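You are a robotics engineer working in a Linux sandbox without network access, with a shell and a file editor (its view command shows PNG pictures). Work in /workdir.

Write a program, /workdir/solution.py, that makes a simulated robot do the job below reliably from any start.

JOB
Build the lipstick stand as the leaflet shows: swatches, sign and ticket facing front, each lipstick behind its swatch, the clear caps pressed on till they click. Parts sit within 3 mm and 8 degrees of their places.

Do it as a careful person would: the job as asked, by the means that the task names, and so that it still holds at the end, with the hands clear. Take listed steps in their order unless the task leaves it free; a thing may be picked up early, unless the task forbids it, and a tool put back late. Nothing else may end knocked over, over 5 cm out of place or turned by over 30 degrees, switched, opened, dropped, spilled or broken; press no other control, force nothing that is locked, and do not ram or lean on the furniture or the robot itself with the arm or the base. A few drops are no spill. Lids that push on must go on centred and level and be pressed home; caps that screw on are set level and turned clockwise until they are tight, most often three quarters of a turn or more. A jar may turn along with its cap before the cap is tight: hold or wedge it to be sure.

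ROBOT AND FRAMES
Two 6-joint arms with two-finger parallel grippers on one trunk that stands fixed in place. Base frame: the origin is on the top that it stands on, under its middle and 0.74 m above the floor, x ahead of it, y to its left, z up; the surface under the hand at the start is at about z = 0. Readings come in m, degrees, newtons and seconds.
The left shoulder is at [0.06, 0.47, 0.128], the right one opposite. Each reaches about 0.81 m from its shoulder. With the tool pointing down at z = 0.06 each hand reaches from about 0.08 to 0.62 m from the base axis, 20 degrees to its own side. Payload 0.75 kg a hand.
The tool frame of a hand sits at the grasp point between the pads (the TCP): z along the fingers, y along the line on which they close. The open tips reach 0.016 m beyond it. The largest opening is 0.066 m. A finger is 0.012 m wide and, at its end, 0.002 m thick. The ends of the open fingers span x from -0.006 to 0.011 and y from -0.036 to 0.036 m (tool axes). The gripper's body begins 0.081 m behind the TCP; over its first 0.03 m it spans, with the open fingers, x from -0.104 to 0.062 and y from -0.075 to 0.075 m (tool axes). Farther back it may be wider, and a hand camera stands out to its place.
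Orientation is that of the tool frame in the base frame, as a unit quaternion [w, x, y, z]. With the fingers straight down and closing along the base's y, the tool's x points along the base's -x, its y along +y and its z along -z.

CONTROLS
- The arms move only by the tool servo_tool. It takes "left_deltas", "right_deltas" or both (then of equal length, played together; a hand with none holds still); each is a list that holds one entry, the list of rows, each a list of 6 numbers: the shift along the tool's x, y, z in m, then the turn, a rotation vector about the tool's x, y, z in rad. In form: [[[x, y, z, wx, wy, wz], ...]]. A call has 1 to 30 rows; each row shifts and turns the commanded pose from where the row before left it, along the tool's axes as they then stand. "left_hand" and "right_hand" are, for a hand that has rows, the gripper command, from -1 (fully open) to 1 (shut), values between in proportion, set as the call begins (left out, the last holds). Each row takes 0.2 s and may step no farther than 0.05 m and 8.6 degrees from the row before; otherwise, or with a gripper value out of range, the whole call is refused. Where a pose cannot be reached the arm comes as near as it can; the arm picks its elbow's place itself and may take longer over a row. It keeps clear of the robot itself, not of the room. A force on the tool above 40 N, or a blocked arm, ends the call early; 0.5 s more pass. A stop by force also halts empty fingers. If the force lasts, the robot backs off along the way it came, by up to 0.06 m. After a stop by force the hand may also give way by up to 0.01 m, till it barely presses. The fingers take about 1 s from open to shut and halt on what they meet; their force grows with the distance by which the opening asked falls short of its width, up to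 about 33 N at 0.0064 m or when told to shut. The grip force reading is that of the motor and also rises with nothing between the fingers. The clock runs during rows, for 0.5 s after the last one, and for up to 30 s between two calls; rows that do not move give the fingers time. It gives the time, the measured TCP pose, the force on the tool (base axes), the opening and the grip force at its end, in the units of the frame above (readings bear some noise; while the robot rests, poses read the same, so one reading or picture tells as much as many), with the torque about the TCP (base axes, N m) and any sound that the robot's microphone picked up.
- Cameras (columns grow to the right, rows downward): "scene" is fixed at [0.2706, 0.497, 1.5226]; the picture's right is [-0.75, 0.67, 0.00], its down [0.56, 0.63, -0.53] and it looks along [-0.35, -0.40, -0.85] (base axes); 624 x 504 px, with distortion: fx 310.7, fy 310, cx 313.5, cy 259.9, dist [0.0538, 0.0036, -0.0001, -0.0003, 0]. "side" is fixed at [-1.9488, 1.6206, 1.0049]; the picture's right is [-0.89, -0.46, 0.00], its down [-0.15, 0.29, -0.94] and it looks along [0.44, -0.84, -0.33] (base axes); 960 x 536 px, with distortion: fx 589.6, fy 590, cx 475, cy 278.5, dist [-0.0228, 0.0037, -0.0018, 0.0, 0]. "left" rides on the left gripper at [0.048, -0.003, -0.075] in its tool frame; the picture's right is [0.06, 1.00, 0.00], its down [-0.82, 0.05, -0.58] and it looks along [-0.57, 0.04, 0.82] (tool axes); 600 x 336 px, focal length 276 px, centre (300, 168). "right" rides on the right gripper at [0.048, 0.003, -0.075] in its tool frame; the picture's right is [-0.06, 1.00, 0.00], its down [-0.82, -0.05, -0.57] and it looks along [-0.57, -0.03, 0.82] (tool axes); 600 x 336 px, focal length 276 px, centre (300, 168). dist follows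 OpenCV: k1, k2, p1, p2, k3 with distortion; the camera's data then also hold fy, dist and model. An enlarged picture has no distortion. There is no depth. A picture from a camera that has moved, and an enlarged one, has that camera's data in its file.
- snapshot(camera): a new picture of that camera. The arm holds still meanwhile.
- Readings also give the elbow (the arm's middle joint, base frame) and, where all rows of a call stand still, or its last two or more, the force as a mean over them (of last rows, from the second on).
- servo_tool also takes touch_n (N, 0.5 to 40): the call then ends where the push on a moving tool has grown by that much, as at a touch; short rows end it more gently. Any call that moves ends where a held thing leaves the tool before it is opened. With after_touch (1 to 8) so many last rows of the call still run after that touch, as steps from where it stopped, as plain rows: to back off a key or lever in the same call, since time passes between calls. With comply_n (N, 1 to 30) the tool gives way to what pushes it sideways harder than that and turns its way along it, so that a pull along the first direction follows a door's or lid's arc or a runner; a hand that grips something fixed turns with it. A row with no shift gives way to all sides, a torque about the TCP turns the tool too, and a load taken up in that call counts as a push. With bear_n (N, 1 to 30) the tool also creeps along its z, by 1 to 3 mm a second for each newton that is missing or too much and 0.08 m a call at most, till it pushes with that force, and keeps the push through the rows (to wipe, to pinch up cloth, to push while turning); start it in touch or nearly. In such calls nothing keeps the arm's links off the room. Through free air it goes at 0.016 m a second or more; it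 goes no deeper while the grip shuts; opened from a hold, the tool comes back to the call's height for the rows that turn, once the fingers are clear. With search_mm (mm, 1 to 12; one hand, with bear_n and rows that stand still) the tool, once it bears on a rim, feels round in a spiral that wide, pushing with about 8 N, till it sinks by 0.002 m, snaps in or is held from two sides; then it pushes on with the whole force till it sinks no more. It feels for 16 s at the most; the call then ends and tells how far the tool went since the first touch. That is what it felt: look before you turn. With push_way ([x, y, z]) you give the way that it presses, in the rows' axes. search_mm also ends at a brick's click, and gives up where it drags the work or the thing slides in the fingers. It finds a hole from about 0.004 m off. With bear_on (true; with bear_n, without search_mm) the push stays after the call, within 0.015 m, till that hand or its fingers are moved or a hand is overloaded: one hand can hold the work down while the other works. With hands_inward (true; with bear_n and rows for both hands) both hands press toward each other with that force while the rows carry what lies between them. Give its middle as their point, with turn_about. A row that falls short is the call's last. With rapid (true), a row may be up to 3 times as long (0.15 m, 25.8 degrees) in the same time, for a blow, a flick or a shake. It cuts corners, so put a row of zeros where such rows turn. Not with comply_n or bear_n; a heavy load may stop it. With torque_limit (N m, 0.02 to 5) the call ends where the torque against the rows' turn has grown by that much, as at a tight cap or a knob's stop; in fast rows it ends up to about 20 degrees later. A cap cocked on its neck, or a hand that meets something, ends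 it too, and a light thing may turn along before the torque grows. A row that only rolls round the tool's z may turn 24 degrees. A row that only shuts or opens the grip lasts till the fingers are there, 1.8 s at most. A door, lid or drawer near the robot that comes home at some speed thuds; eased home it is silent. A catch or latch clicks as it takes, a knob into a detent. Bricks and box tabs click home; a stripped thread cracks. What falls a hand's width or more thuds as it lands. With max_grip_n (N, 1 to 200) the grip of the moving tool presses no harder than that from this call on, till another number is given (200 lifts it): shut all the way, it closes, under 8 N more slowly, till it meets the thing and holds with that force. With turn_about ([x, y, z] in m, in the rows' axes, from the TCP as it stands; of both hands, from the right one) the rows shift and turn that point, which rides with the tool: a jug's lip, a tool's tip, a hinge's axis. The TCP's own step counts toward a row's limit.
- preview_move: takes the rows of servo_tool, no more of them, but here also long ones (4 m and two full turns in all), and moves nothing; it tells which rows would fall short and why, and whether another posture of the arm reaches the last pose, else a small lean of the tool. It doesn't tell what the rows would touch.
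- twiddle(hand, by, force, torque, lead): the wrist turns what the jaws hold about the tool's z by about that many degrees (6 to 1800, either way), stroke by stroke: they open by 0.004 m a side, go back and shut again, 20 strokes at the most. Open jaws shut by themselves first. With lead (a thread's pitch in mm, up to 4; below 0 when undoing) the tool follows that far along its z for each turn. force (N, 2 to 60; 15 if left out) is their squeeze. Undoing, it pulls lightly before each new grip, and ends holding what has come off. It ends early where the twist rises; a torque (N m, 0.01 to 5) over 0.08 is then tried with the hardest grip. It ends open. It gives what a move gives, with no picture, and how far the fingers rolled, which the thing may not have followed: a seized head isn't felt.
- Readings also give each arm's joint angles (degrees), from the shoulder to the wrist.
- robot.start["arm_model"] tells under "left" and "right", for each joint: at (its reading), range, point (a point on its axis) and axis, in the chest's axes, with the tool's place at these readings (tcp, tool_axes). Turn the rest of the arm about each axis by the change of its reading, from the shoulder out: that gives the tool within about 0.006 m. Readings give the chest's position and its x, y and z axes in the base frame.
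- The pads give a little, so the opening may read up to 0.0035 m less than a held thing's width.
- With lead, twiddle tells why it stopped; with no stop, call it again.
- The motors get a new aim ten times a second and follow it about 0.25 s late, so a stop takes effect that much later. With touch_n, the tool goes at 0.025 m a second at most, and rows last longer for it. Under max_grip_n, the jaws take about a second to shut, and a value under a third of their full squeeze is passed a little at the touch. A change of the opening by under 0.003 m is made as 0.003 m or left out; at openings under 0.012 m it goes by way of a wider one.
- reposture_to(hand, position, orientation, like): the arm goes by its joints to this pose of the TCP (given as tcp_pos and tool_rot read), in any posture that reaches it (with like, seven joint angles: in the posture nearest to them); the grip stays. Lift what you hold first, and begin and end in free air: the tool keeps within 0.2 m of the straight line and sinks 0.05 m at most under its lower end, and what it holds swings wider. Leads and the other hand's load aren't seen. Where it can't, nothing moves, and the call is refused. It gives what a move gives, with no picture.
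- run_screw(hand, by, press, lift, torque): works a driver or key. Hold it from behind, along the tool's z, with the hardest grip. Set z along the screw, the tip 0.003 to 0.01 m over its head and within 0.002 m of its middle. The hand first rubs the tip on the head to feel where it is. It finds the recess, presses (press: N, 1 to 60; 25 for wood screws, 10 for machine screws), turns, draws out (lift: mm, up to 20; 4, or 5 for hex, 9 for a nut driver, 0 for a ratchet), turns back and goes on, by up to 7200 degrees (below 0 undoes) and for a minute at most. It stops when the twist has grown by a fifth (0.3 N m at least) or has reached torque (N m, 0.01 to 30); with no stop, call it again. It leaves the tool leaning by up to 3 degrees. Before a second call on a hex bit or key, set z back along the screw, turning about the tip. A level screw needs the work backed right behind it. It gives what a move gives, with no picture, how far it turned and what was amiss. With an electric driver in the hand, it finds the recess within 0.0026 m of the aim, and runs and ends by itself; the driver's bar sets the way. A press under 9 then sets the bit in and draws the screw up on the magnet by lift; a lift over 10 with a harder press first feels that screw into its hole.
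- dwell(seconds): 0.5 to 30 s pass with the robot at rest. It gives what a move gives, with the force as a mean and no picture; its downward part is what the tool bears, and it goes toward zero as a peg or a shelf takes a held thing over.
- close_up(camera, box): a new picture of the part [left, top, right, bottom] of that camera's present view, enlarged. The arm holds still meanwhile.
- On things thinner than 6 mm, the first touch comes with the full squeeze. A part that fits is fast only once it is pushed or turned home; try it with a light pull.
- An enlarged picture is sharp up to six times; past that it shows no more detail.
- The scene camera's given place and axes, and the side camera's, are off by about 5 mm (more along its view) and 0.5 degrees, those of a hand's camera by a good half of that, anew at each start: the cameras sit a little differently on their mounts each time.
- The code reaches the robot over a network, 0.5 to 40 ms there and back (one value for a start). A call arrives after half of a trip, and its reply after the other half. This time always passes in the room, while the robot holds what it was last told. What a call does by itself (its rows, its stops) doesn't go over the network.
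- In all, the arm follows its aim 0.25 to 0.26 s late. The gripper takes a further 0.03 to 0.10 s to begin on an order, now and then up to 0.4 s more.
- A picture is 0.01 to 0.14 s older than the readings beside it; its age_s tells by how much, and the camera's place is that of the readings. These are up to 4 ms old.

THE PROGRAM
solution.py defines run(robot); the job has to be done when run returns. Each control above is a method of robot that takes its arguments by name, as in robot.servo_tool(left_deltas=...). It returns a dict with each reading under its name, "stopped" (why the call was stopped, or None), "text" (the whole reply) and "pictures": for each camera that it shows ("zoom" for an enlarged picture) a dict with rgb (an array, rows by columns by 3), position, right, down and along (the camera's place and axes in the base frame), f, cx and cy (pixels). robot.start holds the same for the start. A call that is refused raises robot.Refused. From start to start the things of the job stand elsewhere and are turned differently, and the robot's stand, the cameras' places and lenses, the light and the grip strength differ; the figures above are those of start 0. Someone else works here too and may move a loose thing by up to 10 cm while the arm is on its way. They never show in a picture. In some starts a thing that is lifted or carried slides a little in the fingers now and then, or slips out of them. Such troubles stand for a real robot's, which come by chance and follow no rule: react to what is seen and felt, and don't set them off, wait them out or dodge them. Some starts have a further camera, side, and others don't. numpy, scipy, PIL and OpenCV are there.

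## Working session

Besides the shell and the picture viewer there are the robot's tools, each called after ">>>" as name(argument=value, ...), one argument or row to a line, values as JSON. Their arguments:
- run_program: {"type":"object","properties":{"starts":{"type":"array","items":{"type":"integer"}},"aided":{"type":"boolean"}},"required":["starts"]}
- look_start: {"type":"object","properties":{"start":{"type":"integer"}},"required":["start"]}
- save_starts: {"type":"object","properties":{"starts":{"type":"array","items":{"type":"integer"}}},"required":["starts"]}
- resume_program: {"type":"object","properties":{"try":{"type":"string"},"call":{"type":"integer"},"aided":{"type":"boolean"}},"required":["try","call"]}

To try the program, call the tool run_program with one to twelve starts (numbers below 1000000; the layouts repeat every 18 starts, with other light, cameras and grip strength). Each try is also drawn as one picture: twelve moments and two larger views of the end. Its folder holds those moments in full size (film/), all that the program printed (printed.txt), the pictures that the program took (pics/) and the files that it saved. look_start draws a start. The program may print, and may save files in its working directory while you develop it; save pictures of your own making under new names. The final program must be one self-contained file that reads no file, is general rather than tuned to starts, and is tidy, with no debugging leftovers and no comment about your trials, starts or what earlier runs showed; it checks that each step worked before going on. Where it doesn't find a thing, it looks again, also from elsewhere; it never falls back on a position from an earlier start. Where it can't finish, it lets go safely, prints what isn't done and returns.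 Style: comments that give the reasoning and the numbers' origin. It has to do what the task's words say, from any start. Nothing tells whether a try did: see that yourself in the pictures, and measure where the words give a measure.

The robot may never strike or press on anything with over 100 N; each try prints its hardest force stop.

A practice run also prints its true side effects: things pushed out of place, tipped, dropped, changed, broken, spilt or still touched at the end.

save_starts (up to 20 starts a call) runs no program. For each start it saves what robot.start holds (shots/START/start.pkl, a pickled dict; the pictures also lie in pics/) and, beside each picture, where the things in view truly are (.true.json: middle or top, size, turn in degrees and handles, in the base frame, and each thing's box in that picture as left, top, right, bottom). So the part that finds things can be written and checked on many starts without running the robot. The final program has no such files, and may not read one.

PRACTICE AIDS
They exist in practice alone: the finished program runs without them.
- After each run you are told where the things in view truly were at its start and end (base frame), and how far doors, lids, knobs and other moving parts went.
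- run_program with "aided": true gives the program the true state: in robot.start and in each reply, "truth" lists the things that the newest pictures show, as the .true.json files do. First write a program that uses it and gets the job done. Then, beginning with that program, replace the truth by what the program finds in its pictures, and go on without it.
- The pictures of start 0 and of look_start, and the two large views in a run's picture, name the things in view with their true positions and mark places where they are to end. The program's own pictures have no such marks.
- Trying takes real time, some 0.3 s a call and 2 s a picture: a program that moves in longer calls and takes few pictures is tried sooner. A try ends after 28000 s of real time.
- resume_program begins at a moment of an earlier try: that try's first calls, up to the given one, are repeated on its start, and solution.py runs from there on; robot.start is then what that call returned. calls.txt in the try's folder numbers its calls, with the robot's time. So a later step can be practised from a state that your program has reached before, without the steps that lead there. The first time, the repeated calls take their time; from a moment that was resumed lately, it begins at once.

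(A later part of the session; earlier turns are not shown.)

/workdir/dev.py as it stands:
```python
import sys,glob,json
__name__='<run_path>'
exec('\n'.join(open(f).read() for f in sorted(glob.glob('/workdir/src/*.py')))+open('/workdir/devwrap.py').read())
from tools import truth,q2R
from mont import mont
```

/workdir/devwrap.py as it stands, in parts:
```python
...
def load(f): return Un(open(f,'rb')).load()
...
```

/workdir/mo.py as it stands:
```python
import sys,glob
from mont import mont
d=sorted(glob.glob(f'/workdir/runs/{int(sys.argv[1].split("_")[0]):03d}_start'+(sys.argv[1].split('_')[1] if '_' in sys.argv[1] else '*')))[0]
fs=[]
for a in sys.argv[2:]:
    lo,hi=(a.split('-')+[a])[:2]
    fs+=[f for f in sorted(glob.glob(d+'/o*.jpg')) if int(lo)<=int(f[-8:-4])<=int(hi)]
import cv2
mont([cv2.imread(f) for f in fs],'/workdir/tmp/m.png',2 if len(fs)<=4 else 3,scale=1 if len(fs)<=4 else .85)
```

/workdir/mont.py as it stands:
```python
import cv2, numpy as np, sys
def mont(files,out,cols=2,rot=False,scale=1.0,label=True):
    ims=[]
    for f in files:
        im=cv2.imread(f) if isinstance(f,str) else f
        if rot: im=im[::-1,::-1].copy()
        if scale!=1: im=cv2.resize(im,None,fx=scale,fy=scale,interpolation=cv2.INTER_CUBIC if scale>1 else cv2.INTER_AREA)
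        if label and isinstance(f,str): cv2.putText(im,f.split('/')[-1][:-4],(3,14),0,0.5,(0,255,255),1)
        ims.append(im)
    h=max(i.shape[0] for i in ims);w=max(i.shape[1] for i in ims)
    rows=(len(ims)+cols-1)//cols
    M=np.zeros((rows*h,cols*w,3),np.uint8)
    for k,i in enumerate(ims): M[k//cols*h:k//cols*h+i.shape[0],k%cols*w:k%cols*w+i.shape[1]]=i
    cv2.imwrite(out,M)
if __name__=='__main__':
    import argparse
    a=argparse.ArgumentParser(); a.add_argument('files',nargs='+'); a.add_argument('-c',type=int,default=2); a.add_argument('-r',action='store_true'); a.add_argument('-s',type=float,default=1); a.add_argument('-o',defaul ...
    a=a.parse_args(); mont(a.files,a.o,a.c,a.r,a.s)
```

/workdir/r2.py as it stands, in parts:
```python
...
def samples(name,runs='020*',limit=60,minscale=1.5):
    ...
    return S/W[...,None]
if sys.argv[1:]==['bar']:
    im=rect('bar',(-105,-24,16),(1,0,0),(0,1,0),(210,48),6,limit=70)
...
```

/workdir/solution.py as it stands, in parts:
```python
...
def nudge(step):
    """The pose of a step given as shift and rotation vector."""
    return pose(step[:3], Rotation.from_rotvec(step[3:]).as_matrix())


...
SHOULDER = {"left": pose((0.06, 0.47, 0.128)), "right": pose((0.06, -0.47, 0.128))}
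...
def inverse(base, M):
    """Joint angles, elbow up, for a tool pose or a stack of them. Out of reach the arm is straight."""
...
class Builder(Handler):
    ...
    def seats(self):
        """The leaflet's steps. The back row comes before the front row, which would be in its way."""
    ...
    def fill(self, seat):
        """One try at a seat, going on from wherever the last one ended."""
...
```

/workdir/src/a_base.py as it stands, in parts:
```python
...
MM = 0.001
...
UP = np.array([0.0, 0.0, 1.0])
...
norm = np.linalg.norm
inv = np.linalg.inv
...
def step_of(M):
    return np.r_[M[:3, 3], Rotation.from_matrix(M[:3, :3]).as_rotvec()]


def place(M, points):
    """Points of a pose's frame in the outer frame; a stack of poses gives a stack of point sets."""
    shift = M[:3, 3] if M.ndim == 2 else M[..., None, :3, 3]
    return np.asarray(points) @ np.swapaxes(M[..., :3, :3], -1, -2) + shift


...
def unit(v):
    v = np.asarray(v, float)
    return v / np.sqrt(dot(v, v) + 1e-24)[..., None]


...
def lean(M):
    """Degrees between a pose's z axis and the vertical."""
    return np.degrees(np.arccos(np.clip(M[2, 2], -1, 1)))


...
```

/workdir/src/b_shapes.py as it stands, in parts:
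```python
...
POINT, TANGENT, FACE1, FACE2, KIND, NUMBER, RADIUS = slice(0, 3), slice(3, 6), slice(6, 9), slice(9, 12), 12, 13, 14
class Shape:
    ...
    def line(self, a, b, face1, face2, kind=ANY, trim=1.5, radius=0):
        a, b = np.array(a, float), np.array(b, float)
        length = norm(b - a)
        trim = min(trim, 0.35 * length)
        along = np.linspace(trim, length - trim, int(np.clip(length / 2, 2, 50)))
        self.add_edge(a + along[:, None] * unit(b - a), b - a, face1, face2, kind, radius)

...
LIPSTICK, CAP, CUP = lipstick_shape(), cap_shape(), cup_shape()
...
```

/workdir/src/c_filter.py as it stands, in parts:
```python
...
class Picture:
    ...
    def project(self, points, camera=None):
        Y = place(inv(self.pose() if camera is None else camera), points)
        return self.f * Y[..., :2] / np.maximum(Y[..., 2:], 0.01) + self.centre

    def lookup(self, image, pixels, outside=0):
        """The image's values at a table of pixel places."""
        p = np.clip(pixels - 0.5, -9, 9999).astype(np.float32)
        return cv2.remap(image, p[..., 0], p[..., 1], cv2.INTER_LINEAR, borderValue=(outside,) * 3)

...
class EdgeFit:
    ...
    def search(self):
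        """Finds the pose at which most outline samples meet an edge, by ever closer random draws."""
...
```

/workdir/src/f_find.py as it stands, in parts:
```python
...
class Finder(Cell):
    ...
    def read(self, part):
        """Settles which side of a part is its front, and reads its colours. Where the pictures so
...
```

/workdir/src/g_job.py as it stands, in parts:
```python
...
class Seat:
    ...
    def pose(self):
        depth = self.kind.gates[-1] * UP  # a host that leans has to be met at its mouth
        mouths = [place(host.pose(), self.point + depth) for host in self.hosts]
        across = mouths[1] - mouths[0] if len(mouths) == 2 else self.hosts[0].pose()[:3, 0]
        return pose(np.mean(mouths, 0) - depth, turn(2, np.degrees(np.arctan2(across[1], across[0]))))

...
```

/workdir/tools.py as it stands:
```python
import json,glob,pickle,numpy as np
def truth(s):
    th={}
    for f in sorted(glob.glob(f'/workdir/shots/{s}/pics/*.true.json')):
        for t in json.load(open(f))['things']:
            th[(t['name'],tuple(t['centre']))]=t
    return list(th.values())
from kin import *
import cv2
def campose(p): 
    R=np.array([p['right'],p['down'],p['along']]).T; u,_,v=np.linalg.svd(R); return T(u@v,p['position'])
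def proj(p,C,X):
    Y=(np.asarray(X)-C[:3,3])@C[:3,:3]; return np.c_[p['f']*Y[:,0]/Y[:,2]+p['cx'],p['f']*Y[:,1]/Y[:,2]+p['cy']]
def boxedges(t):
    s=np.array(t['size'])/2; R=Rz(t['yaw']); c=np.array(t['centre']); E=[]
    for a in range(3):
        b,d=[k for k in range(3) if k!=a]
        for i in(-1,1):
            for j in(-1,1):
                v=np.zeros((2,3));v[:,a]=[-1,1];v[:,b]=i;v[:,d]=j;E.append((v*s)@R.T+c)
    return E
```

View /workdir/tmp/m.png

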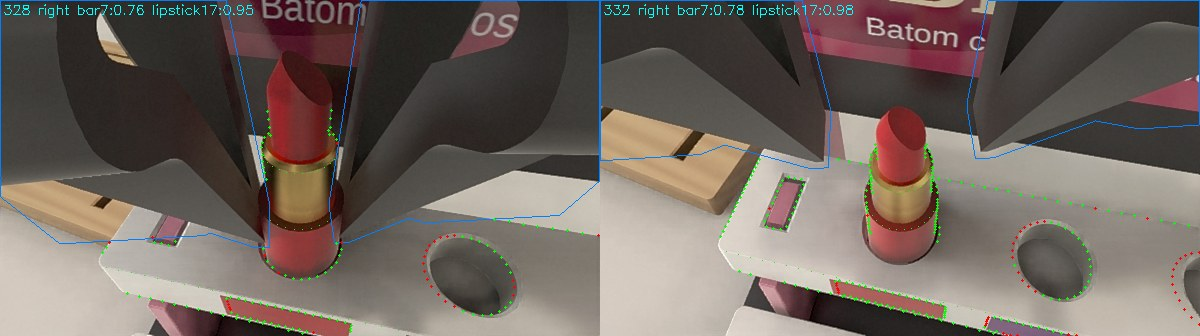

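```bash
cd /workdir && grep -h "seat error" runs/020_start{7,8,9,10}/log.txt | awk '{print $5,$6,$7,$8}' | grep -v cap | sort | awk '{a[$1]=a[$1]" "$2"/"$3"/"$4} END{for(k in a)print k,a[k]}'; cat > tmp/a.py <<'E'
from dev import *
for s in (7,8,9,10):
    f=sorted(glob.glob(f'runs/020_start{s}/state_*.pkl'))[11]
    c,k,n=load(f); print(s,k,n,'plinth',c.plinth.pose()[:3,3]*1000,lean(c.plinth.pose()))
    for seat in c.done:
        if seat.part: M=inv(c.plinth.pose())@seat.part.pose(); print('  ',seat.name,M[:3,3]*1000,np.degrees(step_of(M)[3:])*[1,1,seat.shape is not LIPSTICK])
E
PYTHONPATH=. python tmp/a.py
```

```text
panel  0.06/0.47/0.1 0.15/0.35/0.3 0.37/1.06/0.2 0.41/0.36/0.2 0.41/0.63/0.2 0.52/0.60/0.2 0.55/0.57/0.2 0.61/0.21/0.2 0.63/1.34/0.3 0.64/0.03/0.2 0.66/-0.05/0.4 1.05/0.51/1.3 1.28/0.60/0.2 1.43/0.97/0.4 2.57/0.51/1.0 2.90/0.38/1.8
lipstick  0.05/1.42/0.2 0.09/0.53/0.3 0.13/1.31/0.5 0.24/1.67/1.2 0.27/1.29/0.1 0.40/1.11/0.4 0.44/1.82/0.4 0.46/1.05/1.3 0.46/1.47/0.2 0.47/0.31/0.2 0.64/1.01/0.4 0.68/1.17/0.3 0.68/1.20/0.3 0.71/1.23/0.2 0.72/15.46/0.2 0.73/1.23/1.4 0.75/2.08/0.4 0.77/18.10/0.6 0.78/0.61/1.0 0.79/1.16/1.1 0.81/1.99/0.3 0.82/2.73/0.4 0.82/2.73/0.4 0.84/0.44/0.6 0.87/2.13/0.1 0.90/0.60/0.0 0.90/0.88/0.4 0.92/1.34/0.7 0.92/3.19/1.5 0.97/0.83/0.1 0.98/0.76/0.6 0.98/1.80/0.4 0.99/1.25/0.2 1.01/2.66/0.2 1.05/2.27/0.8 1.06/0.63/0.3 1.06/3.71/0.7 1.07/2.38/0.5 1.09/0.22/0.5 1.13/0.32/0.2 1.14/2.01/0.6 1.15/1.76/0.7 1.15/3.07/0.2 1.22/2.96/0.6 1.26/0.90/0.6 1.28/1.74/0.3 1.30/0.85/0.5 1.30/2.56/0.4 1.44/-0.39/0.7 1.47/1.30/0.8 1.48/0.55/0.7 1.52/0.97/0.7 1.53/3.42/0.3 1.68/14.57/0.6 1.82/1.89/0.1 1.84/18.13/0.1 1.87/2.25/0.4 1.91/0.76/0.7 2.01/-0.31/0.6 2.02/2.16/0.8 2.25/1.19/0.1 2.35/0.52/0.5 2.37/0.39/0.2 2.40/0.63/0.3 2.57/1.37/0.7 2.62/0.86/0.7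 3.14/17.30/0.9
sign  0.44/0.73/0.3 0.57/0.91/0.3 0.71/0.47/0.2 0.98/0.75/0.2 1.01/1.66/0.6 1.30/1.27/0.7 1.37/2.00/0.5 1.42/6.79/1.2 1.42/6.79/1.2 1.44/16.20/0.9 1.48/1.58/0.3 1.65/2.92/0.5 1.90/24.99/0.8 2.22/0.88/0.3
bar  0.06/0.15/0.1 0.42/2.01/0.9 0.48/0.54/0.5 0.48/1.01/0.3 0.55/0.06/0.2 0.55/0.90/0.4 0.57/1.95/0.7 0.90/1.36/0.5 1.02/0.47/0.4 1.23/0.46/0.3 1.27/1.00/0.3 1.79/1.00/0.7 1.79/1.34/0.3 1.93/2.86/0.5 1.93/2.86/0.5 2.03/0.28/0.2 2.08/-0.02/0.1 2.35/14.32/1.6 2.35/14.32/1.6 2.56/2.10/0.5 3.66/15.54/5.1 3.66/15.54/5.1 3.92/16.48/5.5 3.92/16.48/5.5Traceback (most recent call last):
  File "/workdir/tmp/a.py", line 1, in <module>
    from dev import *
  File "/workdir/dev.py", line 3, in <module>
    exec('\n'.join(open(f).read() for f in sorted(glob.glob('/workdir/src/*.py')))+open('/workdir/devwrap.py').read())
    ~~~~^^^^^^^^^^^^^^^^^^^^^^^^^^^^^^^^^^^^^^^^^^^^^^^^^^^^^^^^^^^^^^^^^^^^^^^^^^^^^^^^^^^^^^^^^^^^^^^^^^^^^^^^^^^^^^
  File "<string>", line 14, in <module>
ModuleNotFoundError: No module named 'cv2'
```

```bash
cd /workdir && echo $PYTHONPATH; cp tmp/a.py t.py; python t.py
```

```text
7 11 670 plinth [242.3  -44.16  -0.67] 0.12013626338703645
   right panel [85.06 24.57 22.72] [-0.25  0.63  0.01]
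   left panel [-86.35  26.44  21.17] [0.21 0.98 0.78]
   pale bar [-0.01 -9.53 40.53] [-0.27  2.37  1.25]
   dark bar [ 0.68 32.69 79.02] [-0.69 -0.34 -0.43]
   sign [ -0.41  66.64 103.21] [-0.11  0.22  0.16]
   back left lipstick [-45.84  33.33  84.15] [ 0.62 -0.44  0.  ]
   back middle lipstick [-0.04 33.24 84.29] [ 0.9  -0.68  0.  ]
   back right lipstick [47.81 32.15 84.48] [-0.14 -0.06  0.  ]
   front left lipstick [-45.91  -8.68  44.23] [-0.03 -0.01  0.  ]
   front middle lipstick [-0.26 -8.47 44.26] [ 0.41 -0.56  0.  ]
   front right lipstick [46.53 -8.49 43.99] [ 0.41 -0.49  0.  ]
8 11 777 plinth [267.44  25.36  -0.44] 0.14001960629073035
   right panel [84.3  24.72 22.32] [0.05 0.34 0.31]
   left panel [-85.38  24.18  22.08] [-0.28  0.17  0.87]
   pale bar [-0.74 -8.96 38.16] [-0.25 -0.5   0.03]
   dark bar [ 0.97 32.41 78.62] [-0.24  0.43  0.35]
   sign [ -1.16  66.29 102.45] [-0.03 -0.09  0.13]
   back left lipstick [-46.04  33.57  83.54] [ 0.84 -0.34  0.  ]
   back middle lipstick [ 1.3  31.92 84.31] [ 0.07 -0.01  0.  ]
   back right lipstick [46.28 33.06 83.39] [ 0.38 -0.04  0.  ]
   front left lipstick [-47.06  -8.93  43.76] [0.65 0.01 0.  ]
   front middle lipstick [-0.94 -8.91 43.57] [ 0.12 -0.03  0.  ]
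9 11 558 plinth [329.88 -44.71  -0.75] 0.18024753318290337
   right panel [85.23 24.35 23.03] [ 0.01 -0.34  0.13]
   left panel [-85.18  23.85  21.42] [-0.67 -1.35 -0.33]
   pale bar [-0.13 -9.62 39.8 ] [-0.04  1.99  1.22]
   dark bar [ 0.71 32.52 79.  ] [-0.5  -0.35 -0.23]
   sign [ -2.04  66.38 102.51] [-0.04 -0.78 -0.06]
   back left lipstick [-45.35  33.03  83.96] [-0.24 -0.21  0.  ]
   back middle lipstick [ 0.01 32.74 84.29] [0.12 0.04 0.  ]
   back right lipstick [45.99 32.74 84.32] [1.43 0.14 0.  ]
   front left lipstick [-46.77  -8.5   42.79] [-0.08 -0.3   0.  ]
   front middle lipstick [-0.13 -9.05 43.64] [ 0.01 -0.22  0.  ]
   front right lipstick [46.19 -9.27 44.03] [0.22 0.17 0.  ]
10 11 505 plinth [287.92 -19.01  -0.39] 0.16147511907495066
   right panel [84.76 24.52 22.53] [-0.06 -0.14 -0.22]
   left panel [-84.89  25.12  22.06] [0.05 0.38 1.02]
   pale bar [-0.22 -9.03 38.94] [-0.38  1.48  0.64]
   dark bar [-0.55 32.86 79.03] [0.49 1.95 0.55]
   sign [ -1.53  66.03 102.59] [-0.29  0.67 -0.11]
   back left lipstick [-47.36  32.76  84.29] [ 0.62 -0.59  0.  ]
   back middle lipstick [-0.63 32.74 83.94] [1.23 0.31 0.  ]
   back right lipstick [44.69 33.8  82.74] [1.74 0.24 0.  ]
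   front left lipstick [-47.67  -7.52  43.81] [ 0.63 -0.17  0.  ]
   front middle lipstick [-1.42 -8.18 43.78] [ 0.37 -0.3   0.  ]
   front right lipstick [45.58 -8.61 43.59] [ 0.24 -0.04  0.  ]
```

```bash
cd /workdir && cat > r3.py <<'E'
"""side views of round parts: the picture resampled on the plane through the axis"""
exec(open('r2.py').read().split("if sys.argv[1:]")[0])
name=sys.argv[1]; res=7; out=[]
for c,p,part,f in samples(name,runs=sys.argv[2],limit=int(sys.argv[3]),minscale=2.2):
    M=part.pose(); eye=place(inv(M),p.pose()[:3,3]); e=np.degrees(np.arctan2(eye[2]-.03,norm(eye[:2])))
    if e>float(sys.argv[4]): continue
    d=unit(eye*[1,1,0]); u=np.cross(UP,d)
    a,b=np.meshgrid((np.arange(30*res)+.5)/res-15,(np.arange(85*res)[::-1]+.5)/res-10)
    P=(a[...,None]*u+b[...,None]*UP)*MM
    im=p.lookup(p.rgb,p.project(place(M,P.reshape(-1,3))).reshape(*a.shape,2))
    im=(255*(im/255)**.7).astype('u1')[...,::-1].copy()
    for z in range(-10,75,2):
        y=int((75-z)*res); cv2.line(im,(0,y),(14 if z%10==0 else 6,y),(0,0,255),1)
    s=place(M,part.shape.edges[part.shape.edges[:,RADIUS]==0][:,POINT]); L=place(inv(M),s)
    t=(eye@d)/((eye-L)@d); X=eye+(L-eye)*t[:,None]
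    for x in X: im[int(np.clip((75-x[2]*1000)*res,0,594)),int(np.clip((x@u*1000+15)*res,0,209))]=(0,255,0)
    cv2.putText(im,f'{e:.0f} {"T" if part.parent is None else "H" if part.parent in c.arms else "S"}',(20,14),0,.5,(255,0,0),1)
    out.append((e,im))
out.sort(key=lambda x:x[0]); out=out[:14]
mont([o[1] for o in out],'tmp/m.png',7)
E
python r3.py lipstick '020*' 250 42
```

```text
(no output)
```

View /workdir/tmp/m.png

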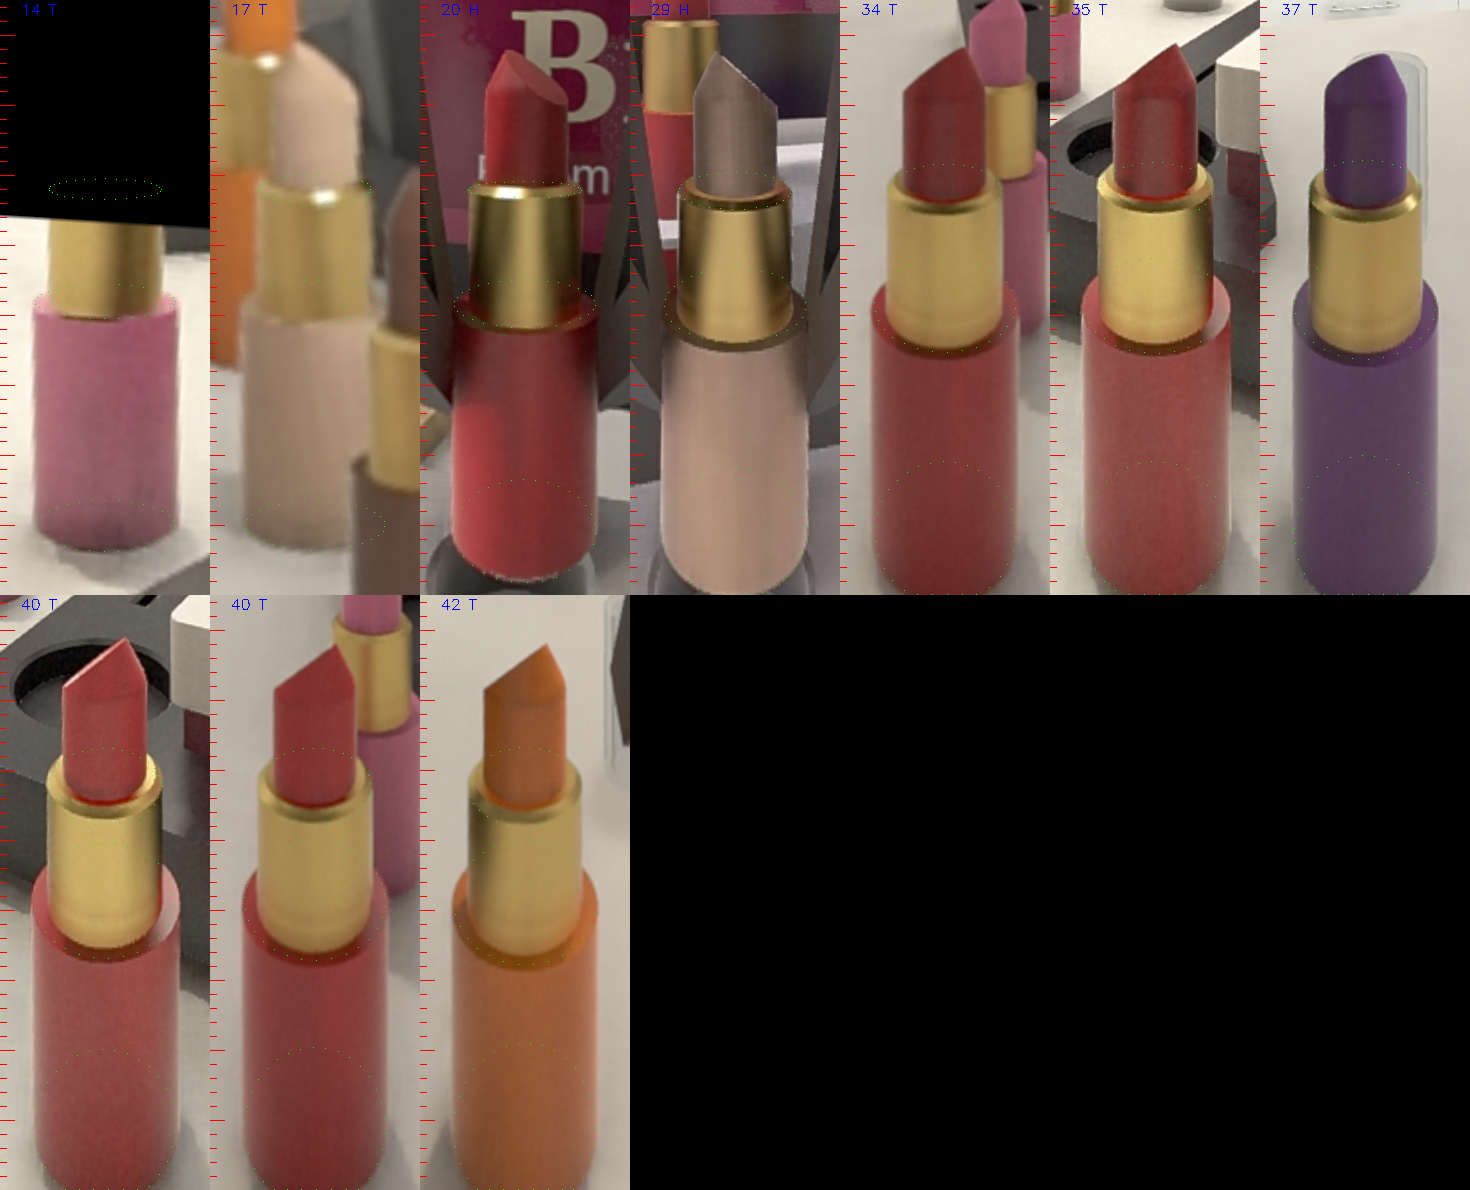

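```bash
cd /workdir && ls runs/020_start9 | grep -v -E "^(o|p)[0-9]{4}|state_" ; ls runs/020_start9/pics | head -5; ls runs/020_start9/pics | wc -l; ls runs/020_start9/film; grep -l . runs/020_start9/pics/*true* 2>/dev/null | wc -l
```

```text
calls.txt
film
film.png
lags.pkl
live.txt
log.txt
pics
printed.txt
res.pkl
solution.py
000_left.json
000_left.png
000_right.json
000_right.png
000_scene.json
388
00_0s.png
01_58s.png
02_101s.png
03_209s.png
04_324s.png
05_461s.png
06_722s.png
07_941s.png
08_1157s.png
09_1433s.png
10_1675s.png
11_2001s.png
0
```

```bash
cd /workdir && awk '/STEP 4 /{p=1} p{print} /FAILED/{exit}' runs/020_start11/log.txt | cut -c1-175 | head -90; python mo.py 20_11 250-297
```

```text
[247 482s] STEP 4 sign
[247 482s] read sign [] -90->-90
[247 482s] choose sign [455.08 229.96   3.24] left toolz [ 0.5   0.   -0.87] toolx [-0.87  0.   -0.5 ] w=3 spin 0 t=0.0
[248 484s] grip left 21.0 -> 20.5 0.0
[248 484s] route left False t=3.4 [ 36.49  35.12 148.74 121.73]
[249 493s] follow_chain right 27 dq [ 0.51 -0.02  0.33 -0.74 -0.28  0.54] mm [ 0.14 -0.12 -1.58] F [6.1, 1.4, 3.3] w=48.3
[251 501s] follow_chain left 32 dq [ -3.09  15.14 -36.74   5.25  21.3   -3.14] mm [ 57.41 -33.29  60.17] F [7.3, -1.7, -0.3] w=20.5
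[252 501s]   track left f=561 sign True 0.98 n=61 z=2.1 [ 0.12 -1.22 -0.12 -0.13  0.03 -0.12]
[253 502s] slide left 11 dq [ -2.35  28.43 -76.27   5.45  44.91  -9.28] mm [ 79.25 -34.7  132.04] F [-6.5, 1.7, -1.7] w=20.5
[265 511s] settle left 12 calls [ 86.4  -36.18 128.76  86.31 -36.9  128.99]
[266 511s]   track left f=643 sign True 1.00 n=46 z=1.8 [ 1.63 -2.85  0.08  0.    0.03 -1.01]
[268 513s] slide left 30 dq [  1.39  16.33 -52.39   3.8   34.27  -6.22] mm [ 80.11 -14.8  128.23] F [17.3, -5.6, 4.2] w=20.5
[280 522s] settle left 12 calls [ 64.54 -28.11 144.94  64.4  -28.88 145.43]
[281 524s] grip left 0.0 -> 0.0 21.2
[281 524s] TROUBLE sign the sign isn't where it was
[281 524s] strike_off sign [452.34 228.51   3.27]
[282 525s] follow_chain left 17 dq [ 33.32  13.47 -31.9  -42.73  10.25 156.21] mm [139.75 107.16  68.96] F [-0.3, -0.3, 2.1] w=0.0
[283 525s]   fit plinth False 0.48 n=242 z=2.0
[285 528s] follow_chain left 18 dq [ 26.87  -9.45  20.87 -12.42 -33.6   82.77] mm [151.46 107.9  -21.39] F [10.1, -4.6, 2.7] w=0.0
[286 528s]   fit plinth True 0.72 n=224 z=1.4
[287 530s] follow_chain left 11 dq [ 31.79  32.94 -50.93 -35.55  -1.88 130.68] mm [251.08  66.2   30.7 ] F [-7.2, 0.8, -1.8] w=0.0
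[288 530s]   fit plinth True 0.82 n=61 z=0.6
[290 534s] follow_chain left 19 dq [ 29.76  -4.16  26.42 -24.   -56.61  95.19] mm [205.32 114.41 -64.73] F [11.2, -2.5, 0.6] w=0.0
[292 536s] follow_chain left 22 dq [ 44.88  15.64 -14.33 -56.84 -45.89 148.25] mm [334.91 152.16  28.03] F [-7.1, 0.9, -0.2] w=0.0
[295 540s] follow_chain left 22 dq [ 34.62   4.17  36.06 -41.39 -88.16 106.11] mm [ 288.82  156.62 -144.4 ] F [11.2, -2.6, -3.1] w=0.0
[297 542s] STOP stopped in row 5 (left hand): the force on the tool passed its limit at 102 N (the readings are from after the stop); the commanded pose is now the measured on
[297 542s] FAILED the left arm was stopped: stopped in row 5 (left hand): the force on the tool passed its limit at 102 N (the readings are from after the stop); the commanded
```

View /workdir/tmp/m.png

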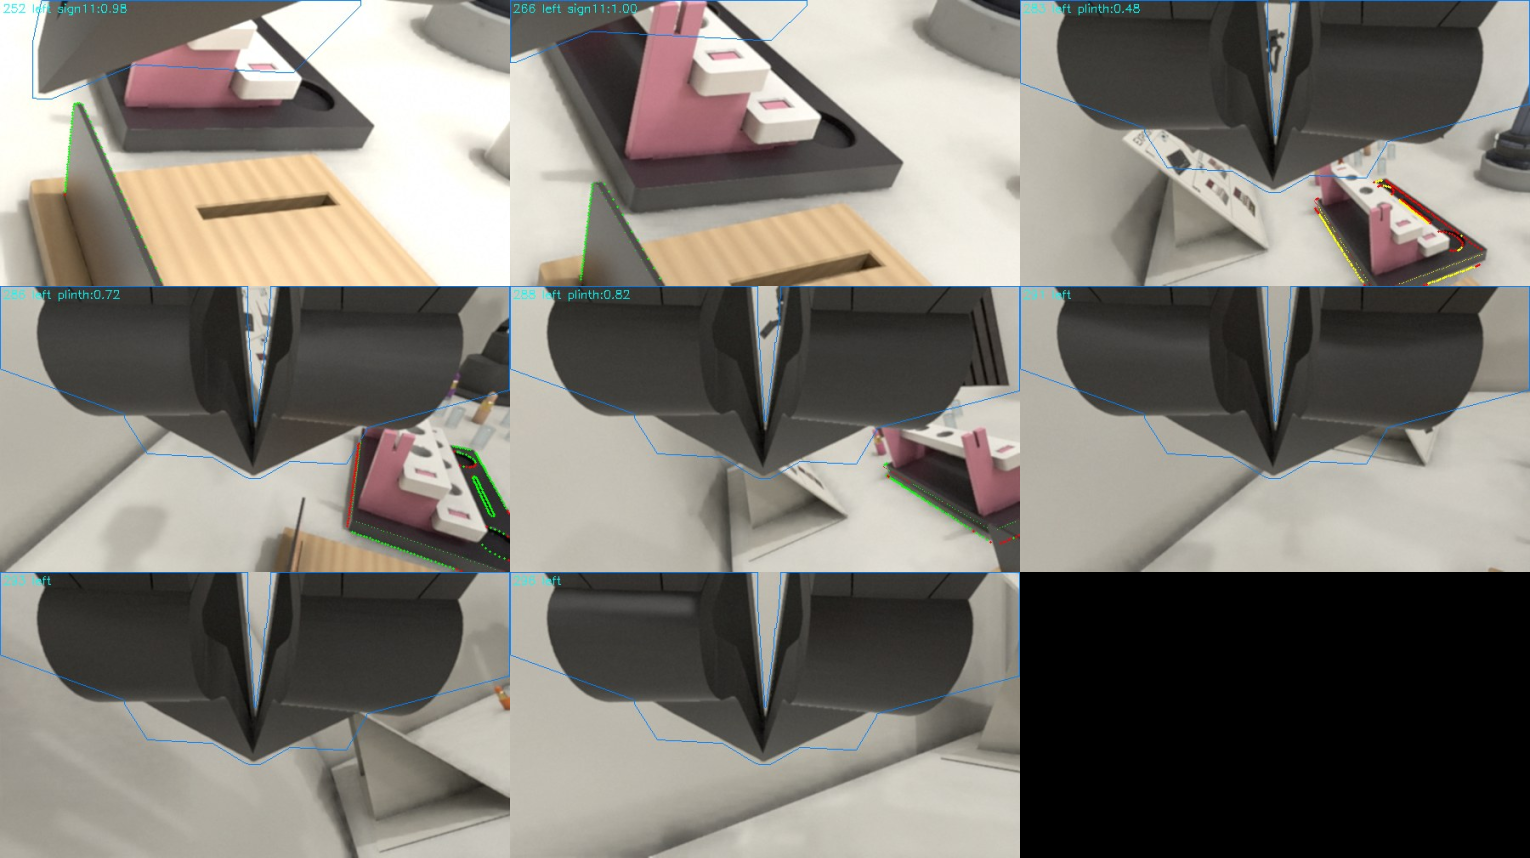

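```bash
cd /workdir && sed -n 244,256p runs/020_start11/calls.txt; cat > t.py <<'E'
from dev import *
L=pickle.load(open('runs/020_start11/lags.pkl','rb'))
for l in L:
    if 240<l[6]<256: print(l[6],l[0],l[1],l[2])
d=pickle.load(open('shots/0/start.pkl','rb')); print(d['text'][:1500]); print([ (j['range']) for j in d['arm_model']['left']['joints']] if 'joints' in d['arm_model']['left'] else d['arm_model']['left'])
E
python t.py; grep -h -E "follow_chain|slide" runs/020_start*/log.txt | python -c "
import sys,re
for l in sys.stdin:
    m=re.search(r'mm \[(.*?)\]',l)
    v=[abs(float(x)) for x in m.group(1).split()]
    if 'follow_chain' in l and max(v)>8: print(l[:150].rstrip())
" | head -60
```

```text
244 479.2 s servo_tool
245 480.2 s servo_tool
246 482.3 s servo_tool
247 482.3 s snapshot
248 483.9 s servo_tool
249 493.2 s servo_tool
250 499.9 s servo_tool
251 501.1 s servo_tool
252 501.1 s close_up
253 502.1 s servo_tool
254 502.9 s servo_tool
255 503.6 s servo_tool
256 504.3 s servo_tool
246 right [ 60.28  38.52  43.03  -3.6   95.99 -30.43] [ 60.02  39.32  44.24  -3.36  95.42 -30.65]
249 right [  6.38 -17.31  95.02  -3.91 100.62   0.19] [  6.8  -15.67  95.28  -4.21 100.31   0.31]
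251 left [-13.91  14.09  91.3  -32.99  72.59  83.24] [-17.27  30.86  54.42 -27.57  93.9   80.22]
253 left [-16.17  16.52  93.75 -34.17  67.08  84.34] [-18.86  46.66  17.3  -28.43 112.32  74.89]
254 left [-16.06  16.5   93.72 -34.31  66.97  84.44] [-18.67  49.07  12.79 -29.11 114.29  73.68]
255 left [-15.92  16.47  93.76 -34.51  66.93  84.56] [-18.66  47.69  15.51 -28.89 113.04  74.47]
clock: 0.0
left_tcp_pos: [0.2882, -0.006, 0.2143]
left_tool_rot: [-0.003, 0.003, 1.0, 0.008]
left_contact_force: [0.8, -1.2, 0.6]
left_wrist_torque: [-0.01, 0.03, 0.0]
left_width: 0.066
left_grip_force: 0.0
left_joint angles: [64.4, 45.5, 0.0, 21.2, 0.0, 114.3, 64.1]
left_elbow: [0.1711, 0.239, 0.2959]
right_tcp_pos: [0.3136, -0.2765, 0.3074]
right_tool_rot: [-0.005, -0.001, 1.0, -0.004]
right_contact_force: [1.2, -0.4, -0.1]
right_wrist_torque: [-0.01, -0.02, 0.02]
right_width: 0.066
right_grip_force: 0.0
right_joint angles: [37.3, -5.4, 0.0, 80.9, 0.0, 105.3, 37.2]
right_elbow: [0.085, -0.4511, 0.4319]
chest position: [0.0002, -0.0, 0.1278]
chest axes: [[1.0, 0.0, 0.0], [0.0, 1.0, 0.0], [0.0, 0.0, 1.0]]
{'at': [64.39, 45.55, 0.0, 21.21, -0.02, 114.28, 64.08], 'range': [[-175.0, 175.0], [-104.0, 70.0], [0.0, 0.0], [2.0, 178.0], [-175.0, 175.0], [-105.0, 126.0], [-175.0, 175.0]], 'point': [[0.06, 0.47, -0.048], [0.06, 0.47, 0.0], [0.06, 0.47, 0.0], [0.1706, 0.2393, 0.1676], [0.25, 0.0736, 0.2465], [0.2897, -0.0093, 0.286], [0.289, -0.0076, 0.1813]], 'axis': [[0.0, 0.0, -1.0], [0.9017, 0.4323, 0.0], [0.0, 0.0, 0.0], [0.9017, 0.4323, 0.0], [-0.3972, 0.8286, -0.3946], [0.9017, 0.4324, 0.0003], [0.0076, -0.0164, 0.9998]], 'slides': [False, False, False, False, False, False, False], 'tcp': [0.2883, -0.006, 0.0863], 'tool_axes': [[-1.0, 0.0044, 0.0069], [0.0045, 0.9999, 0.0164], [-0.0068, 0.0164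, -0.9998]]}
[693 1151s] follow_chain left 36 dq [  1.84  -7.73   9.02 -10.26   2.77  31.98] mm [-18.64  46.52  -0.72] F [0.6, 9.1, -4.3] w=66.0
[695 1152s] follow_chain left 9 dq [  3.21 -16.75  20.3  -22.76  -8.35  13.3 ] mm [-36.01  45.54  -4.17] F [-0.7, 10.7, -4.2] w=66.0
[698 1156s] follow_chain left 43 dq [-80.35  40.78 -40.33  22.39  -1.59 -69.56] mm [-136.86 -421.87  -22.37] F [-0.6, 9.9, -3.1] w=66.0
[704 1166s] follow_chain left 30 dq [-87.42  42.05 -31.9   24.3  -10.73 -79.46] mm [-186.99 -440.62  -73.74] F [-0.7, -12.2, 2.2] w=66.0
[706 1176s] follow_chain right 44 dq [ 0.81 -3.68  8.71  0.48 -2.42  0.23] mm [-10.9   -3.12  -5.36] F [-4.0, -7.5, -3.7] w=19.3
[710 1182s] follow_chain left 35 dq [ -59.52   36.78  -51.8    84.97   43.49 -162.18] mm [-212.59 -135.82  -48.93] F [-0.8, -13.9, 1.5] w=66.0
[718 1195s] follow_chain right 4 dq [-0.81 -3.33 12.48 -0.69 -3.91 -0.29] mm [  4.34 -11.85 -25.55] F [3.1, 6.3, -1.2] w=19.3
[746 1257s] follow_chain right 34 dq [  0.56   3.29 -10.76  -0.48   5.46  -0.25] mm [-1.19  8.53 25.56] F [-4.6, -14.4, -6.3] w=19.3
[224 464s] follow_chain left 16 dq [  1.56 -20.    26.74  -5.48 -20.64   9.89] mm [-12.32  23.02  27.57] F [-0.6, 10.0, -0.6] w=65.9
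[226 465s] follow_chain left 7 dq [ -0.68 -11.72  15.24   3.4   -8.8    6.08] mm [-10.53  20.91  34.06] F [-0.6, 9.2, -0.1] w=65.9
[251 501s] follow_chain left 32 dq [ -3.09  15.14 -36.74   5.25  21.3   -3.14] mm [ 57.41 -33.29  60.17] F [7.3, -1.7, -0.3] w=20.5
[282 525s] follow_chain left 17 dq [ 33.32  13.47 -31.9  -42.73  10.25 156.21] mm [139.75 107.16  68.96] F [-0.3, -0.3, 2.1] w=0.0
[285 528s] follow_chain left 18 dq [ 26.87  -9.45  20.87 -12.42 -33.6   82.77] mm [151.46 107.9  -21.39] F [10.1, -4.6, 2.7] w=0.0
[287 530s] follow_chain left 11 dq [ 31.79  32.94 -50.93 -35.55  -1.88 130.68] mm [251.08  66.2   30.7 ] F [-7.2, 0.8, -1.8] w=0.0
[290 534s] follow_chain left 19 dq [ 29.76  -4.16  26.42 -24.   -56.61  95.19] mm [205.32 114.41 -64.73] F [11.2, -2.5, 0.6] w=0.0
[292 536s] follow_chain left 22 dq [ 44.88  15.64 -14.33 -56.84 -45.89 148.25] mm [334.91 152.16  28.03] F [-7.1, 0.9, -0.2] w=0.0
[295 540s] follow_chain left 22 dq [ 34.62   4.17  36.06 -41.39 -88.16 106.11] mm [ 288.82  156.62 -144.4 ] F [11.2, -2.6, -3.1] w=0.0Traceback (most recent call last):
  File "<string>", line 5, in <module>
    v=[abs(float(x)) for x in m.group(1).split()]
                              ^^^^^^^
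AttributeError: 'NoneType' object has no attribute 'group'
```

```bash
cd /workdir && cat > t.py <<'E'
import sys,glob
src=open('runs/020_start11/solution.py').read()
__name__='<run_path>'
exec(src)
c,k,n=load('runs/020_start11/state_0247.pkl')
class Fake:
    def servo_tool(s,**k):
        r=dict(c.reply); r['stopped']=None; r['text']=''
        for a in c.arms:
            if a.hand+'_deltas' in k:
                M=s.cmd[a.hand]
                for row in k[a.hand+'_deltas'][0]:
                    M=M@nudge(np.array(row)); q=inverse(SHOULDER[a.hand],M)
                    print(a.hand,q,M[:3,3]*1000,f'{norm(row[:3])*1000:.0f}mm {np.degrees(norm(row[3:])):.1f}deg')
                s.cmd[a.hand]=M
                r[a.hand+'_tcp_pos']=M[:3,3]; r[a.hand+'_tool_rot']=np.roll(Rotation.from_matrix(M[:3,:3]).as_quat(),1)
        print('--'); return r
    def close_up(s,**k): raise SystemExit
    snapshot=close_up
f=Fake(); f.cmd={a.hand:a.command.copy() for a in c.arms}; c.robot=f
print([(a.tracked,a.q,inverse(SHOULDER[a.hand],a.command)) for a in c.arms])
for i,seat in enumerate(c.seats()):
    if i==4: c.fill(seat)
E
python t.py
```

```text
[(True, array([ -85.79,   29.77,   73.75,   52.64,   65.56, -108.85]), array([ -84.97,   41.27,   57.77,   49.75,   74.26, -115.34])), (True, array([ 60.03,  39.28,  44.34,  -3.46,  95.32, -30.67]), array([ 60.28,  38.52,  43.03,  -3.6 ,  95.99, -30.43]))]
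left [ -84.97   41.27   57.77   49.75   74.26 -115.34] [256.36 -88.18 135.67] 0mm 0.0deg
--
left [ -85.86   38.4    57.95   50.05   75.26 -115.63] [248.66 -86.15 163.8 ] 29mm 2.3deg
left [ -87.47   37.     58.07   49.84   77.31 -115.44] [233.51 -82.74 175.98] 20mm 0.2deg
left [ -88.27   36.3    58.13   49.74   78.34 -115.44] [225.98 -80.77 182.  ] 10mm 0.0deg
left [ -87.68   36.06   56.77   48.96   78.77 -114.69] [230.16 -80.8  190.07] 9mm 1.1deg
left [ -87.04   35.35   55.51   46.68   80.02 -112.51] [231.52 -76.95 198.03] 9mm 2.0deg
left [ -86.02   34.22   53.49   43.01   82.02 -109.02] [232.85 -70.87 210.89] 14mm 3.2deg
left [ -84.67   32.74   50.84   38.18   84.66 -104.43] [233.13 -63.   228.21] 19mm 4.3deg
left [-83.08  30.98  47.71  32.45  87.78 -98.99] [231.45 -53.8  249.5 ] 23mm 5.3deg
left [-81.33  29.07  44.28  26.17  91.22 -93.03] [227.38 -43.55 274.09] 27mm 6.1deg
left [-79.53  27.11  40.76  19.7   94.75 -86.89] [221.06 -32.38 300.91] 30mm 6.7deg
left [-77.78  25.22  37.34  13.41  98.19 -80.93] [213.12 -20.4  328.35] 31mm 7.0deg
left [-76.19  23.5   34.23   7.68 101.33 -75.5 ] [204.51  -8.07 354.36] 30mm 6.8deg
left [-74.84  22.05  31.61   2.84 103.98 -70.9 ] [196.31   3.7  376.83] 27mm 6.0deg
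left [-73.82  20.95  29.62  -0.83 105.99 -67.42] [189.58  13.56 394.02] 21mm 4.8deg
left [-73.18  20.27  28.38  -3.12 107.24 -65.24] [185.17  20.17 404.74] 13mm 3.1deg
left [-72.96  20.04  27.96  -3.9  107.67 -64.5 ] [183.63  22.49 408.38] 5mm 1.1deg
left [-72.45  19.9   28.8   -4.04 107.15 -63.1 ] [187.48  22.3  405.78] 5mm 0.9deg
left [-70.97  19.49  28.98  -4.44 106.43 -59.03] [197.75  25.05 409.33] 11mm 3.1deg
left [-68.64  18.83  29.25  -5.08 105.29 -52.6 ] [213.79  29.92 415.01] 18mm 4.8deg
left [-65.65  18.    29.6   -5.89 103.83 -44.34] [234.06  37.17 422.44] 23mm 6.3deg
left [-62.23  17.04  30.    -6.82 102.17 -34.93] [256.66  46.75 431.1 ] 26mm 7.2deg
left [-58.67  16.05  30.42  -7.8  100.44 -25.11] [279.5   58.19 440.34] 27mm 7.6deg
left [-55.25  15.1   30.82  -8.73  98.77 -15.7 ] [300.65  70.52 449.39] 26mm 7.4deg
left [-52.26  14.26  31.17  -9.54  97.32  -7.44] [318.5   82.39 457.47] 23mm 6.5deg
left [-49.93  13.61  31.44 -10.18  96.18  -1.01] [331.92  92.29 463.85] 18mm 5.1deg
left [-48.45  13.2   31.62 -10.58  95.46   3.07] [340.19  98.85 467.94] 11mm 3.3deg
left [-47.94  13.06  31.68 -10.72  95.22   4.46] [342.98 101.15 469.35] 4mm 1.1deg
left [-47.73  13.06  32.04 -10.86  95.08   4.95] [344.44 101.36 467.59] 2mm 0.3deg
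left [-47.11  14.43  33.14 -11.27  94.66   6.39] [354.16  96.23 450.98] 20mm 2.0deg
left [-46.09  14.47  34.93 -11.94  93.97   8.76] [361.28  97.68 441.81] 12mm 1.6deg
--
left [-44.69  14.51  37.37 -12.85  93.02  11.98] [370.77 100.19 429.12] 16mm 2.1deg
left [-42.96  14.57  40.41 -13.99  91.85  16.  ] [382.14 104.15 413.13] 20mm 2.5deg
left [-40.93  14.64  43.96 -15.32  90.48  20.7 ] [394.78 109.92 394.14] 24mm 2.8deg
left [-38.65  14.71  47.95 -16.81  88.95  25.97] [407.98 117.78 372.59] 26mm 2.9deg
left [-36.18  14.79  52.27 -18.43  87.29  31.68] [420.98 127.85 349.03] 29mm 2.9deg
left [-33.59  14.88  56.82 -20.13  85.54  37.69] [433.05 140.03 324.11] 30mm 2.9deg
left [-30.92  14.97  61.48 -21.88  83.75  43.85] [443.56 154.02 298.57] 31mm 2.7deg
left [-28.26  15.06  66.15 -23.62  81.95  50.01] [452.04 169.31 273.16] 31mm 2.5deg
left [-25.66  15.15  70.7  -25.32  80.21  56.02] [458.27 185.26 248.63] 30mm 2.2deg
left [-23.2   15.24  75.02 -26.93  78.55  61.74] [462.23 201.18 225.65] 28mm 2.0deg
left [-20.92  15.32  79.01 -28.42  77.02  67.01] [464.16 216.36 204.81] 26mm 1.7deg
left [-18.89  15.39  82.57 -29.74  75.66  71.71] [464.45 230.15 186.57] 23mm 1.4deg
left [-17.16  15.45  85.61 -30.87  74.49  75.72] [463.64 242.05 171.29] 19mm 1.1deg
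left [-15.76  15.5   88.05 -31.78  73.55  78.95] [462.27 251.65 159.23] 15mm 0.9deg
left [-14.74  15.54  89.84 -32.45  72.87  81.32] [460.86 258.67 150.52] 11mm 0.6deg
left [-14.12  15.54  90.93 -32.85  72.45  82.76] [459.83 262.95 145.43] 7mm 0.4deg
left [-13.91  15.57  91.3  -32.99  72.31  83.24] [459.46 264.38 143.51] 2mm 0.1deg
--
```

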